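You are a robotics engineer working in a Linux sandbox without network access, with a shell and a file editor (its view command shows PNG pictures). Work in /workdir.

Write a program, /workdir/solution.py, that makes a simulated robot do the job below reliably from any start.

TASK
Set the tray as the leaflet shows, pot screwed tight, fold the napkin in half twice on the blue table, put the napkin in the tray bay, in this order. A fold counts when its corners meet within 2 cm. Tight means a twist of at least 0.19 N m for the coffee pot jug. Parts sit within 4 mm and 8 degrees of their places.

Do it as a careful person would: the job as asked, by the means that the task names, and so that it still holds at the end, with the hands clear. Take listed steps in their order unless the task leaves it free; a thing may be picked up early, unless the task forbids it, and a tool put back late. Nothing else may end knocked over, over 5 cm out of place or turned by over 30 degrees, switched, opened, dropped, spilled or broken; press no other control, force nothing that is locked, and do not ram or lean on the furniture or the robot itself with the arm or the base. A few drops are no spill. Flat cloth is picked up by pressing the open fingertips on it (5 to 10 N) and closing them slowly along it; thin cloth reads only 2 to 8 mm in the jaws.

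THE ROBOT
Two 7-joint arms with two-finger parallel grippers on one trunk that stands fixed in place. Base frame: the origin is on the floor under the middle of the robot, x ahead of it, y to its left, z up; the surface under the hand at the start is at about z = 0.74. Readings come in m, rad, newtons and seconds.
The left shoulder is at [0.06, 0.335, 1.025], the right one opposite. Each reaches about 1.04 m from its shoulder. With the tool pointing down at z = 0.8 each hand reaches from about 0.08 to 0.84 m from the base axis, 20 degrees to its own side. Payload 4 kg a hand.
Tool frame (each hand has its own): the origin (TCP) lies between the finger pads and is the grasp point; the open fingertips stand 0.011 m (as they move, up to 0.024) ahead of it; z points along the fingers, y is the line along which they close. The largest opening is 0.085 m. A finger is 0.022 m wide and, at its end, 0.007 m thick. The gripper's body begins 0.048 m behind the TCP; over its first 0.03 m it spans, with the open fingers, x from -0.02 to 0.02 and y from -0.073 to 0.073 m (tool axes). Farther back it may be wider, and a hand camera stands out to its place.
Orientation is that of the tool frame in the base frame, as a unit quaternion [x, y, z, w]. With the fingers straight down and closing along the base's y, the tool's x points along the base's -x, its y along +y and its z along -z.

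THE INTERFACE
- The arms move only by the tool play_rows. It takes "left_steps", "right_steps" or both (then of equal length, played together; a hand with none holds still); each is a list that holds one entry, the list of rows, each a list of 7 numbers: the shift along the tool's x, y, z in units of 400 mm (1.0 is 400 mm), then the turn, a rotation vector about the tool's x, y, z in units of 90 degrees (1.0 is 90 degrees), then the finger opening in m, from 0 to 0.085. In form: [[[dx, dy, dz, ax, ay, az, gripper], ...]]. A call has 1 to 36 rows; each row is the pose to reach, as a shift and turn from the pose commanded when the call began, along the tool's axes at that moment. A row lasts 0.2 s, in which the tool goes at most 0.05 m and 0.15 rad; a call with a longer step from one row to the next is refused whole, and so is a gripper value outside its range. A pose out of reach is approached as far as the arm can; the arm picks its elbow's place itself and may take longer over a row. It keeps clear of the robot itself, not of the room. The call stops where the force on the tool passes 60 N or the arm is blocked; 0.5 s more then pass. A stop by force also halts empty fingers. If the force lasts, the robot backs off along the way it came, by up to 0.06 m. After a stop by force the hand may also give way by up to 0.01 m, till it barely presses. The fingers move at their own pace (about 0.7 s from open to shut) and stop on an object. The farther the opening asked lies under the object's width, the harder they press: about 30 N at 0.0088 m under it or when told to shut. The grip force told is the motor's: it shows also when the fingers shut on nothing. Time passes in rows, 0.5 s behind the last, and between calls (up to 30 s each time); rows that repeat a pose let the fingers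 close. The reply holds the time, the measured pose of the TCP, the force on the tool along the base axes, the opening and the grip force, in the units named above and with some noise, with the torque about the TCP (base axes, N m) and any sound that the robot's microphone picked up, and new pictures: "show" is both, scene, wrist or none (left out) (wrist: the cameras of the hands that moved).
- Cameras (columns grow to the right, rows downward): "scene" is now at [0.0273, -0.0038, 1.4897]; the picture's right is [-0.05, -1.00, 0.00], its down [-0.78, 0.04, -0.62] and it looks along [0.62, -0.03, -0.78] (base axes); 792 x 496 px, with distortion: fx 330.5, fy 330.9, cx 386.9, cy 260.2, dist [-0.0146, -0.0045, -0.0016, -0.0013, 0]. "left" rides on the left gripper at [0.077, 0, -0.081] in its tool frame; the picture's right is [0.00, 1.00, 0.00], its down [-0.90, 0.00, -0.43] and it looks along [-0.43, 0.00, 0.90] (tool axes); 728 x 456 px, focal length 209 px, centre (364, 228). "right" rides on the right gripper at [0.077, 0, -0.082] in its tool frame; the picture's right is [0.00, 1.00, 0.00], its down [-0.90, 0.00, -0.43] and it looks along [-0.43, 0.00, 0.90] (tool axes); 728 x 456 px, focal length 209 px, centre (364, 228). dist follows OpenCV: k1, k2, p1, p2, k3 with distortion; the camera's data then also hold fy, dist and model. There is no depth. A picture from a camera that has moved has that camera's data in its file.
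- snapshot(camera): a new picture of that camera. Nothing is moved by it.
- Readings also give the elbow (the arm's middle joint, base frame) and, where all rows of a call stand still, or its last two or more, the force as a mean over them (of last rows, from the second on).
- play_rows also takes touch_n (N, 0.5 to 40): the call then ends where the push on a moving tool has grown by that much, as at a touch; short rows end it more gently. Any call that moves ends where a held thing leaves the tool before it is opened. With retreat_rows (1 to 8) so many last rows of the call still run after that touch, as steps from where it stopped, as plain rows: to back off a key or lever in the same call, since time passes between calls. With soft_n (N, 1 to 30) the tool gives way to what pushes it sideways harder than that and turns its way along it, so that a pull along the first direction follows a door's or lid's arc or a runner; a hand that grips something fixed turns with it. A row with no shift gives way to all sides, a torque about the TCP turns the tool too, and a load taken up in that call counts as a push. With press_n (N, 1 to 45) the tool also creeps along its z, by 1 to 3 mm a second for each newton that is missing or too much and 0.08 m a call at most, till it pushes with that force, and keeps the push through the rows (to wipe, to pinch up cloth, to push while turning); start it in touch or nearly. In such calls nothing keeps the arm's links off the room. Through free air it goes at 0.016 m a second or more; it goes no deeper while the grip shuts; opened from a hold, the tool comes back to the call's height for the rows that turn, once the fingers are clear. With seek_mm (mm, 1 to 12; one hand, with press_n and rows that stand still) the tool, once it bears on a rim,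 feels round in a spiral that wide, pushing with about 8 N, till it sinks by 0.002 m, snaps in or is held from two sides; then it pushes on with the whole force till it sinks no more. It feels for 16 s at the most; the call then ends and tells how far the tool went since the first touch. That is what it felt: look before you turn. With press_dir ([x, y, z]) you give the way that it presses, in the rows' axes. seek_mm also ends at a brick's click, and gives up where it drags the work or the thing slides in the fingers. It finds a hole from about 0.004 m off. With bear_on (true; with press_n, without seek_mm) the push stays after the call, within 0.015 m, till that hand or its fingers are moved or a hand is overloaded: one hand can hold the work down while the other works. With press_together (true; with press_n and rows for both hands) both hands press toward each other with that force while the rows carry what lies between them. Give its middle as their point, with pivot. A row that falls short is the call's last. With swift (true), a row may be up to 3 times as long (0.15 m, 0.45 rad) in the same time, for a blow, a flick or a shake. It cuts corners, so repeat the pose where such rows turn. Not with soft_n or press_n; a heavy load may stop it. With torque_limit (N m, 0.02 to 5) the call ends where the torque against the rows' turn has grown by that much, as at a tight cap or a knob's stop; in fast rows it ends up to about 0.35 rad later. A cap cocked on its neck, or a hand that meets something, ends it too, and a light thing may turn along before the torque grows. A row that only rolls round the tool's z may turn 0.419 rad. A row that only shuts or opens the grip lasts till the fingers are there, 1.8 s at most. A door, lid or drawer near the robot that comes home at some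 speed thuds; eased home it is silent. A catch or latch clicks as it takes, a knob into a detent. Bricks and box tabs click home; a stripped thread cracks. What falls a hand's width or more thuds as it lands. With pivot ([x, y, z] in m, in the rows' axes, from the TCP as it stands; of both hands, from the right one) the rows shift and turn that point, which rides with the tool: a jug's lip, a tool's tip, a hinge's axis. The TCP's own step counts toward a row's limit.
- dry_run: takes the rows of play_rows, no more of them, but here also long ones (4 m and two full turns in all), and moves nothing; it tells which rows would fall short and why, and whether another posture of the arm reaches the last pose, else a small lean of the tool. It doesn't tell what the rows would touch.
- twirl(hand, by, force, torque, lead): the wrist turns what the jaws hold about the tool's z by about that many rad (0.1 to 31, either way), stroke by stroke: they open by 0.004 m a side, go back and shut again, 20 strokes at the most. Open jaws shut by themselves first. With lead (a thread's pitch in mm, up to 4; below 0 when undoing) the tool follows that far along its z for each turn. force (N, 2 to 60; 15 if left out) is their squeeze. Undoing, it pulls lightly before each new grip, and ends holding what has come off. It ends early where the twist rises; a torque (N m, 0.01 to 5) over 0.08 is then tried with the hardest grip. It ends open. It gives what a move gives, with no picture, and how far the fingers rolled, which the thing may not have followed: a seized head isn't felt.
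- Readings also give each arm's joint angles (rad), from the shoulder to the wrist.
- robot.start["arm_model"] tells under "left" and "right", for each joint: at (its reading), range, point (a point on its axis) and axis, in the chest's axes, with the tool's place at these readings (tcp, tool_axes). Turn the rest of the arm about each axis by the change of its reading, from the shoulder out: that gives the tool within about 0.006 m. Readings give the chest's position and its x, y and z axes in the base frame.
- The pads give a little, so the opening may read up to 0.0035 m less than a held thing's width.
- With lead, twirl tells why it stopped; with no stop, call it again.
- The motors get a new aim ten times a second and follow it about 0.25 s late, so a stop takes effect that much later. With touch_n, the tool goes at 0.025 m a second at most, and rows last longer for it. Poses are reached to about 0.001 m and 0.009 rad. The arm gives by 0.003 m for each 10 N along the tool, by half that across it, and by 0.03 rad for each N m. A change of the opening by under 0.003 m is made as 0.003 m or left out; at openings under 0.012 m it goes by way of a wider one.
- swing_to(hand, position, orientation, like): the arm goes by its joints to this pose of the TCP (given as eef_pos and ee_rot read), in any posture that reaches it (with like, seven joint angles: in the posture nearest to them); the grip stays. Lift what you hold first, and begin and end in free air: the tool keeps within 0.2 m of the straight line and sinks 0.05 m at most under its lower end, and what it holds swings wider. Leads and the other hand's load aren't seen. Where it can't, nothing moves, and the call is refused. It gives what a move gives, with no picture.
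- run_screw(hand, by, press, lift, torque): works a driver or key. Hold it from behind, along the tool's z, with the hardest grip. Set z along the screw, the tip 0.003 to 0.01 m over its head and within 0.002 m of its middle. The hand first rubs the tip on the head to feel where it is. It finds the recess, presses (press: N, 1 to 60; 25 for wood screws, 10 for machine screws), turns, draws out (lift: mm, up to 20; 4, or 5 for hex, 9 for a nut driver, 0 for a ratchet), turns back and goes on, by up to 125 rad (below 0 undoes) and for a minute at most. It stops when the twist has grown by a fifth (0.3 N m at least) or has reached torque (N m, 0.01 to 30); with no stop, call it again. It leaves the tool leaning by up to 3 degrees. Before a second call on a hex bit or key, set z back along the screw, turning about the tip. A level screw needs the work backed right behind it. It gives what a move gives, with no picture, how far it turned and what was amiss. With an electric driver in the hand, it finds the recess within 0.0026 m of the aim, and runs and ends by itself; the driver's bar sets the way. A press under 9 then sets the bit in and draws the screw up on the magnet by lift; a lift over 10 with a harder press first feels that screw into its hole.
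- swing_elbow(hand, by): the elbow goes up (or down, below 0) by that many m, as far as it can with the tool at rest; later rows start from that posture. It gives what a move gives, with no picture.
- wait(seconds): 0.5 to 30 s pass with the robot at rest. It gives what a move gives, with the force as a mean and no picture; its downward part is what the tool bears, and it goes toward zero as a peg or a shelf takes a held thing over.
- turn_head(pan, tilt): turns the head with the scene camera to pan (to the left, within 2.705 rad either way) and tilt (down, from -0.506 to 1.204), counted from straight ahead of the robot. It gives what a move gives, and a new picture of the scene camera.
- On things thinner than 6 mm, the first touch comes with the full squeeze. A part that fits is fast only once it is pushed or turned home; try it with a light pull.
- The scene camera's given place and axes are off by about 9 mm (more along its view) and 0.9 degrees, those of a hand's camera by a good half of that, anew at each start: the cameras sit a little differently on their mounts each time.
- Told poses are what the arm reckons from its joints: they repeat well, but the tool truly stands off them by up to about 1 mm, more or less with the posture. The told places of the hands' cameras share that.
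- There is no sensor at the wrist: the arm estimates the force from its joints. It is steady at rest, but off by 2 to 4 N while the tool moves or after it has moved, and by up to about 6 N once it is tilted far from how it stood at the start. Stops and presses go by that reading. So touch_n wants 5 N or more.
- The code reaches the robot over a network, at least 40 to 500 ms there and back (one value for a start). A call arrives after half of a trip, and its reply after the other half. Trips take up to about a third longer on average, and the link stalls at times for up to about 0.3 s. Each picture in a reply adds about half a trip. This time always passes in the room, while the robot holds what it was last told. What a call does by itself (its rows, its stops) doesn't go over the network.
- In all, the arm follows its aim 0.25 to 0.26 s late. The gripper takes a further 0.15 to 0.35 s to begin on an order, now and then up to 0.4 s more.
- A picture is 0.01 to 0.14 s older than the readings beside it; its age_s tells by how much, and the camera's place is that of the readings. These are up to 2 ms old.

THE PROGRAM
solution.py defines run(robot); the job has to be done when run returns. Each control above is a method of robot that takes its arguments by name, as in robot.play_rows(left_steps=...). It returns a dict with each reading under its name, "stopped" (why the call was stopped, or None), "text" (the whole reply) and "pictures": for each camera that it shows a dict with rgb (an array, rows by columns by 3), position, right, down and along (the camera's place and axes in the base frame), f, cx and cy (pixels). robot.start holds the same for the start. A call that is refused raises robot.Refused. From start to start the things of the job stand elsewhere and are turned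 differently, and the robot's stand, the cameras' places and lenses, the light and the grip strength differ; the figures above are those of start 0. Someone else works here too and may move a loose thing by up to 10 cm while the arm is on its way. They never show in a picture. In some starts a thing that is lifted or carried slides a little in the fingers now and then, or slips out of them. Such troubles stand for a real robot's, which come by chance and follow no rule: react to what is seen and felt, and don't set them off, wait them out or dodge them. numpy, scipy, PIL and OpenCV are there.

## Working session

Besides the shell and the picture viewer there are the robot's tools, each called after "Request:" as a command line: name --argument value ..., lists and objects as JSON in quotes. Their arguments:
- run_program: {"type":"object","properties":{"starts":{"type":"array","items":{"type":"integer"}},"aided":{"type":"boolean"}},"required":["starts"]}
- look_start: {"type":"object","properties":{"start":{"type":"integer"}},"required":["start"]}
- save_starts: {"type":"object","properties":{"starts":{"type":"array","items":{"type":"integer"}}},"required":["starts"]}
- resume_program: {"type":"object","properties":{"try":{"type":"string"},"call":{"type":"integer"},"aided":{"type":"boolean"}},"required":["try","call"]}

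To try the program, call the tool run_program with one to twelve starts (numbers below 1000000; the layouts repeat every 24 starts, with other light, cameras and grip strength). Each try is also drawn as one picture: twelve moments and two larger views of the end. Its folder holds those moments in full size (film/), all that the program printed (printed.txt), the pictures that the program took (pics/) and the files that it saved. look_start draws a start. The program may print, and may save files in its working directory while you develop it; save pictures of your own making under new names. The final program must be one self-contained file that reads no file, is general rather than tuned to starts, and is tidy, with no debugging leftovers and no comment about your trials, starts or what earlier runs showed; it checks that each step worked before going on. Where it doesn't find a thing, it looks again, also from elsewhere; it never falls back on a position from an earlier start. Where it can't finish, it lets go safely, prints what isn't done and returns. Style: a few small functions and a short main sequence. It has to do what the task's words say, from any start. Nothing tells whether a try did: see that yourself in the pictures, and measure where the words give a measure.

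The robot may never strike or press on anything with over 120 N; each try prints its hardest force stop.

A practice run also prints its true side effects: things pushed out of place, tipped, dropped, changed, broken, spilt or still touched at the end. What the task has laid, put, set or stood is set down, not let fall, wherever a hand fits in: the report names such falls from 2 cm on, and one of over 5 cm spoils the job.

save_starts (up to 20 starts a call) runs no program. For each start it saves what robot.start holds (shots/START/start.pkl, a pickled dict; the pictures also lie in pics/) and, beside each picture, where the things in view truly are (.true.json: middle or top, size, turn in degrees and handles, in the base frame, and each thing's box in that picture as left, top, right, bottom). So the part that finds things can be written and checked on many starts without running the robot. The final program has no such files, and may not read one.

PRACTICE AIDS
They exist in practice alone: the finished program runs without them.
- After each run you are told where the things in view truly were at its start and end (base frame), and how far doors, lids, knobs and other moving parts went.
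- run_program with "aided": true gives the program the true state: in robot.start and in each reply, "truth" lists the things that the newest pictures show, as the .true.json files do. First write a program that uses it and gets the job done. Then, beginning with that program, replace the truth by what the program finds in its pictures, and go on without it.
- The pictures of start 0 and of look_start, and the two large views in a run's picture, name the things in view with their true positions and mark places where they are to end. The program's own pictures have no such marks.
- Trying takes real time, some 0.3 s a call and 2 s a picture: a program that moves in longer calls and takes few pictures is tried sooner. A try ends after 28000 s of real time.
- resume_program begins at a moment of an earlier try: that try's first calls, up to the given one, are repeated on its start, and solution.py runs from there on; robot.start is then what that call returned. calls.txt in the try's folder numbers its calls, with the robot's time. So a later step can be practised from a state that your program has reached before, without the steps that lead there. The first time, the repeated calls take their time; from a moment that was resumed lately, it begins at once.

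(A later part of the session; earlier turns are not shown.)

```bash
cd /workdir; ls; cat release.sh; wc -l src/*.py
```

```text
build.sh
dev
pics
release.sh
release_052.py
release_058.py
runs
shots
solution.py
src
src_old1
src_old2
src_old3
src_old4
start0
v
#!/bin/bash
cd /workdir; cat src/{a_base,b_kinds,c_plan,d_view,e_table,f_tray,g_napkin,h_main}.py | grep -v '^ *log(' | sed -E 's/; check\(.*$//' > solution.py
python -c "import solution"; grep -n 'LAST\|log(\|check(' solution.py | grep -v 'np.log'; awk 'length > 120 {print FILENAME": "FNR": "length}' solution.py; wc -l solution.py; python -m pyflakes solution.py 2>/dev/null
  174 src/a_base.py
   65 src/b_kinds.py
   94 src/c_plan.py
  299 src/d_view.py
  197 src/e_table.py
  189 src/f_tray.py
  255 src/g_napkin.py
   24 src/h_main.py
   77 src/x_aided.py
   54 src/x_log.py
   10 src/y_cloth.py
   32 src/y_drop.py
  110 src/y_exp.py
    5 src/y_full.py
   26 src/y_quick.py
   37 src/y_slip.py
    5 src/y_tray.py
 1653 total
```

```bash
cd /workdir; cat src/g_napkin.py; cat src/h_main.py
```

```text
# ---------------------------------------------------------------- the napkin

def napkin_corners(views, middle, height):
    """The far left, near left, near right and far right corners of the napkin's outline; None if it does not show."""
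    cells = lattice(level(middle, TABLE + height), (0.36, 0.36, 0), 0.0015)[:, :, 0]
    yellow = np.any([(tints @ [0.3, -1, -1] > 0.25) & (tints[..., 2] < -0.5)
                     for tints in (view.tints(cells) for view in views)], 0)
    cloth = cells[largest_patch(ndimage.binary_closing(ndimage.binary_opening(yellow), np.ones((13, 13))))]
    if len(cloth) < 3000:
        return None
    heading = wrap(np.radians(cv2.minAreaRect(np.float32(cloth[:, :2]))[2]), np.pi / 2)
    corners = []
    for ways in toward(heading + np.pi / 2 * np.add.outer(range(4), [0, 1])):
        spans = cloth @ ways.T
        near = abs(spans - spans[spans.sum(1).argmax()]).max(1) < 0.025
        corners.append((spans[near].max(0) + 0.0005) @ ways)
    return np.array(corners)


def find_napkin(arms, middle, height=0.002):
    """The napkin's corners as these hands see them, from where they are or else from farther off."""
    for _ in range(3):
        corners = napkin_corners([View(arm) for arm in arms], middle, height)
        if corners is not None:
            return corners
        move({arm: [(arm.p + 0.05 * UP - 0.03 * X, arm.R, arm.grip)] for arm in arms})
    raise Failed("the napkin is not to be seen")


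def by_tips(tips, axes, grips):
    """The tool's poses that put its fingertips at these places, with the same or as many axes and openings."""
    tips = np.reshape(tips, (-1, 3))
    axes, grips = np.broadcast_to(axes, (len(tips), 3, 3)), np.broadcast_to(grips, len(tips))
    return [(tip - R[:, 2] * tip_reach(grip), R, grip) for tip, R, grip in zip(tips, axes, grips)]


def slide_napkin(arm, table, corners, goal):
    """Presses the open fingertips on the flat napkin and draws it to the goal, square to the table."""
    middle, yaw = corners.mean(0), bearing(corners[0] + corners[3] - corners[1] - corners[2])
    lead = 0.11 * unit(goal - middle)
    R = facing(wrap(bearing(lead) + 0.8, np.pi) - 0.8, 0)
    travel(arm, *by_tips(middle + lead + 0.79 * UP, R, OPEN)[0], table.posts())
    arm.go(arm.p - (arm.tip[2] - 0.745) * UP, step=0.02)
    move({arm: [(arm.p, arm.R, OPEN)] * 3}, press_n=5)
    shares = line(0, 1, 30)
    spins = turn(-yaw * np.outer(shares, UP))
    tips = middle + np.outer(shares, goal - middle) + spins @ (arm.tip - middle)
    move({arm: by_tips(tips, spins @ arm.R, OPEN)}, press_n=5)
    arm.go(arm.p + 0.05 * UP)


def pinch(spots):
    """Pinches up flat cloth with both hands at once. True if both hold it."""
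    for rises in ([0.035], [0.022, 0.012, 0.003, 0.001, 0]):
        move({arm: by_tips(spot + np.outer(np.add(rises, 0.742 + 0.011 * abs(R[2, 0])), UP), R, 0.042)
              for arm, (spot, R) in spots.items()})
    widths = [0.042] * 3 + [*line(0.042, 0.012, 9)] + [0.0] * 2
    move({arm: [(arm.p, arm.R, width) for width in widths] for arm in spots}, press_n=7)
    log('pinch', np.array([arm.width for arm in spots]))
    return all(0.001 < arm.width < 0.007 for arm in spots)


def hoist(arms, shift, spin, count):
    """Lifts held cloth, straight up at first."""
    shares = line(0, 1, count)[:, None]
    move({arm: by_tips(arm.tip + shift * shares ** [2, 2, 1], turn(spin * shares) @ arm.R, 0) for arm in arms})


def lay(arms, way, hang, floor, last):
    """Lays down cloth that hangs so far from the hands, drawing it out along the way, to the height `last`."""
    first = arms[0].tip[2] - floor
    curve = np.r_[line([0, first], [0.01, hang + 0.008], 2), line([0.01, hang + 0.008], [0.055, hang - 0.016], 5),
                  line([0.055, hang - 0.016], [sweep_of(hang, last), last], 12)]
    move({arm: by_tips(level(arm.tip, floor) + curve @ [way, UP], arm.R, 0) for arm in arms})


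def sweep_of(hang, last):
    """How far the hands go along the table while they lay down cloth that hangs so far."""
    return 0.055 + 1.12 * (hang - 0.016 - last)


def let_go(arms, opening=0.024):
    """Opens the fingers a little and draws them off the cloth."""
    poses = {}
    for arm in arms:
        back = arm.tip - 0.035 * arm.R[:, 2]
        tips = [*[arm.tip] * 4, *line(arm.tip, back, 3), back + 0.06 * UP - 0.03 * X]
        poses[arm] = by_tips(tips, arm.R, [0.012, 0.018] + [opening] * 6)
    move(poses)


def sideways(heading, side, lean=0.6):
    """Tool axes with the fingers tipped toward the heading, one under the other, and the camera to that side."""
    return frame(toward(heading + side * np.pi / 2), lean * toward(heading))


def scoop(arm, edge, y, heading, side, layers):
    """Grips all the layers of cloth that hang over the table's edge at this y, with one finger under them."""
    way, R = toward(heading), sideways(heading, side)
    across = R[:, 1] * np.sign(R[2, 1])
    under = np.array([edge - 0.002 - 0.011 * abs(way[1]), y, TABLE])
    out, low, high, half = under - 0.045 * way, -0.03 * UP, 0.005 * UP, across * OPEN / 2
    move({arm: by_tips(out + 0.02 * UP + half, R, OPEN)})
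    for further in (0.002, 0.007, 0.012):
        bite = under + high + (0.002 * layers + further) * way
        tips = np.r_[line(arm.tip - half, out + low, 3), line(out + low, under + low, 3),
                     line(under + low, under + high, 5), line(under + high, bite, 3)]
        move({arm: by_tips(tips + half, R, OPEN)})
        widths = np.r_[np.linspace(0.075, 0.012, 8), 0, 0]
        move({arm: by_tips(bite + np.outer([OPEN, *widths[:-1]], across / 2), R, widths)})
        log('scooped', np.array([arm.width]))
        if 0.0007 * layers < arm.width < 0.008:
            return
        widths = line(0.003, OPEN, 8)
        move({arm: by_tips(bite + np.outer(widths, across / 2), R, widths) + by_tips(under + high + half, R, OPEN)})
    raise Failed("the napkin's corners could not be gripped")


def pat(arm, spot, R):
    """Presses the folded napkin flat near its corners, lightly and with closed fingertips."""
    move({arm: by_tips([spot + 0.06 * UP, spot + 0.02 * UP], R, 0)})
    move({arm: by_tips(spot + 0.003 * UP, R, 0)}, step=0.006)
    arm.go(press_n=4)
    log('pat', arm.tip - spot, arm.force)
    arm.go(arm.p + 0.04 * UP, step=0.01)


def check_size(corners, depth, width, what):
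    sides = norm(corners - np.roll(corners, -1, 0))
    if abs(sides - [depth, width] * 2).max() > 0.035:
        raise Failed(what)


def flip(ends):
    """Turns the held end of the strip over, each hand rolling half a turn on its way to its end (tip, axes)."""
    rows, poses = np.arange(1, 37)[:, None], {}
    marks = [0, 3, 12, 25, 28, 34, 36]
    roll, gone = np.interp(rows, [0, 25], [0, np.pi]), np.interp(rows, marks, [0, 0.07, 0.24, 0.45, 0.62, 0.96, 1])
    rise = np.interp(rows, marks, [0, 0.04, 0.075, 0.095, 0.095, 0.02, 0])
    for arm, (tip, R) in ends.items():
        axis = arm.R[:, 2] * np.sign(arm.R[0, 2])
        rest = turn_between(turn(np.pi * axis) @ arm.R, R)
        tips = arm.tip + (tip - arm.tip) * gone + rise * UP - arm.side * 0.008 * np.sin(roll) * X
        poses[arm] = by_tips(tips, turn(rest * gone) @ turn(roll * axis) @ arm.R, 0)
    return move(poses, swivel=0.149)


def edge_pinches(left, right, corners):
    """Where and how the hands pinch the middles of the napkin's left and right edges."""
    a, b = corners[:2].mean(0), corners[2:].mean(0)
    along = unit(a - b)
    near = 0.0012 * np.cross(UP, along)
    return {left: (a - 0.016 * along + near, frame(-along, 0 * X)),
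            right: (b + 0.016 * along + near, frame(along, 0.2 * along))}


def take_napkin(left, right, table, goal):
    """Pinches the flat napkin at both ends of its middle line, first drawing it nearer if need be."""
    corners = table.napkin
    for arm, place in ((left, [0.5, 0.4, 1.02]), (right, [0.48, -0.08, 1.02])):
        travel(arm, np.array(place), facing(-0.8 * arm.side, 0.1), OPEN, table.posts())
        arm.swing(arm.p, facing(-1.5 * arm.side, 0.1), POSTURE[:6] + [0.8])
    for _ in range(6):
        corners = find_napkin([left, right], corners.mean(0)); check('flat', corners)
        spots = edge_pinches(left, right, corners)
        hovers = {arm: by_tips(spot + 0.87 * UP, R, 0.042) for arm, (spot, R) in spots.items()}
        poses = [(arm, p - drop * UP, R) for arm, [(p, R, _)] in hovers.items() for drop in (0, 0.11)]
        if not all(arm.reaches(p, R) and clearances(p + hand_points(0.042) @ R.T, table.posts()).min() > 0.008
                   for arm, p, R in poses):
            slide_napkin(left, table, corners, goal)
            left.go(level(goal, 1.0) + 0.15 * Y, frame(-Y, 0 * X))
            continue
        for arm, [pose] in hovers.items():
            travel(arm, *pose, table.posts())
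        corners = find_napkin([left, right], corners.mean(0)); check('hover', corners)
        if pinch(edge_pinches(left, right, corners)):
            return
        let_go([left, right], 0.042)
    raise Failed("the napkin could not be pinched up")


def fold_first(left, right, spine):
    """Lifts the napkin by its middle line and lays it down doubled, with the fold's middle at `spine`."""
    arms, span = (left, right), left.tip - right.tip
    hoist(arms, 0.1 * UP - 0.03 * X, 0 * X, 5)
    square = turn(0.15 * Y) @ turn((np.pi / 2 - bearing(span)) * UP)
    start = spine - sweep_of(0.129, 0.008) * X + 0.912 * UP
    move({arm: by_tips(start + arm.side * norm(span) / 2 * Y, square @ arm.R, 0) for arm in arms}, step=0.025)
    lay(arms, X, 0.129, TABLE, 0.008)
    let_go([right])
    move({left: by_tips(left.tip, frame(-Y, -0.5 * X), 0)}, swivel=0.08)


def fold_second(left, right, table, spine):
    """Turns the strip's left end over onto its right end: the left hand has the fold, the right takes the corners."""
    ends = []
    for aside in (-0.205, 0.065):
        right.go(level(spine, 0.88) - 0.115 * X + aside * Y, frame(Y, 0.25 * Y))
        ends.append(find_napkin([right], spine, 0.001))
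    _, held, lying, _ = corners = np.r_[ends[1][:2], ends[0][2:]]; check('strip', corners)
    check_size(corners, 0.14, 0.303, "the napkin's first fold has gone awry")
    # The nearer the table's edge, the more the hand must come in aslant to keep the arm off the trunk.
    slant = np.interp(table.edge, [0.37, 0.455], [0.25, 0.03])
    right.swing(level(spine, 0.87) - 0.16 * X, sideways(slant, -1), like=[0.7, 1.1, -0.9, 1.5, 1.7, 1.1, 2.7])
    scoop(right, table.edge, held[1] - 0.017, slant, -1, 2)
    across = unit(held - lying)
    ahead, heading = np.cross(across, UP), 2 * bearing(across) - np.pi - slant

    def mirrored(tip, further, beyond, height):
        way = 2 * (tip - (held + lying) / 2) @ across + beyond
        return level(tip - way * across + further * ahead, TABLE + height)

    flip({left: (mirrored(left.tip, 0.001, 0.005, 0.016), frame(across, -0.25 * ahead)),
          right: (mirrored(right.tip, 0.005, -0.001, 0.014), sideways(heading, 1))})
    log('flipped', np.array([left.width, right.width]))
    aside = [*[right.tip] * 4, *line(right.tip, right.tip - 0.035 * across + 0.003 * UP, 5)]
    move({left: by_tips([left.tip] * 9, left.R, [0.012, 0.018] + [0.024] * 7), right: by_tips(aside, right.R, 0.012)})
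    let_go([left, right])
    left.go(np.array([0.55, 0.4, 0.95]))
    pat(right, np.array([table.edge + 0.018, lying[1] + 0.025, TABLE]), frame(Y, 0 * X))
    right.go(level(lying, 0.92) + 0.05 * X, frame(Y, 0.25 * Y))
    corners = find_napkin([right], lying); check('square', corners)
    check_size(corners, 0.145, 0.145, "the napkin's second fold has gone awry")
    return corners


def put_in_bay(arm, table):
    """Takes the folded napkin by its four corners and lays it in the tray's bay."""
    corners = table.napkin
    heading = bearing(corners[0] - corners[2])
    way, bay = toward(heading), level(table.bay())
    arm.swing(corners[2] - 0.02 * way + 0.86 * UP, sideways(heading, 1), like=[0.1, 1.25, -1.2, 2.3, 2.2, 1.2, -0.3])
    scoop(arm, table.edge, corners[2, 1] + 0.018, heading, 1, 4)
    hoist([arm], 0.27 * UP + 0.12 * way, 0.18 * np.cross(UP, way), 14)
    way, R = toward(table.heading + np.pi / 4), sideways(table.heading + np.pi / 4, 1, 0.42)
    start = bay + (sweep_of(0.19, 0.014) - 0.073) * way + 0.97 * UP
    move({arm: by_tips([table.edge + 0.04, bay[1], 1.0], R, 0)}, step=0.03)
    move({arm: by_tips(start, R, 0)}, step=0.02)
    lay([arm], -way, 0.19, TRAY_FLOOR, 0.014)
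    let_go([arm], 0.03)
    pat(arm, table.bay() - 0.07 * way, facing(0, 0.1))
    arm.go(bay - 0.07 * X + 0.95 * UP, facing(0, 0.2), OPEN)
    corners = find_napkin([arm], bay, 0.014); check('bay', corners, bay)
    if abs((corners - bay) @ turn(table.heading * UP)).max() > 0.11:
        raise Failed("the napkin does not lie within the bay")


def fold_napkin(left, right, table):
    """Folds the napkin twice, so that its corners end just over the table's front edge."""
    spine = np.array([table.edge + 0.114, max(table.tray[1] + 0.36, 0.16), 0])
    take_napkin(left, right, table, spine + 0.06 * X + 0.01 * Y)
    fold_first(left, right, spine)
    table.napkin = fold_second(left, right, table, spine)


# ---------------------------------------------------------------- the job

def give_up(arm):
    """Sets down what the hand holds, lets go and draws back."""
    if arm.holds and arm.width > 0.001:
        arm.go(level(arm.p, min(arm.p[2], TABLE + 0.025)), touch_n=6)
    release(arm, OPEN)


def run(robot):
    left, right = Arm(robot, "left"), Arm(robot, "right")
    to_do = ["set the tray", "fold the napkin twice", "put the napkin in the bay"]
    try:
        table = Table(left, right)
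        set_pot(right, table)
        set_china(right, table)
        to_do.pop(0)
        fold_napkin(left, right, table)
        to_do.pop(0)
        put_in_bay(right, table)
    except (Failed, robot.Refused) as trouble:
        give_up(left)
        give_up(right)
        print(f"Stopped: {trouble}. Not done: {', '.join(to_do)}.")
```

```bash
cd /workdir; ./release.sh; cp solution.py release_070.py; diff release_058.py release_070.py
```

```text
1285 solution.py
1220,1221c1220,1221
<     flip({left: (mirrored(left.tip, -0.001, 0.005, 0.016), frame(across, -0.25 * ahead)),
<           right: (mirrored(right.tip, 0.003, -0.001, 0.014), sideways(heading, 1))})
---
>     flip({left: (mirrored(left.tip, 0.001, 0.005, 0.016), frame(across, -0.25 * ahead)),
>           right: (mirrored(right.tip, 0.005, -0.001, 0.014), sideways(heading, 1))})
```

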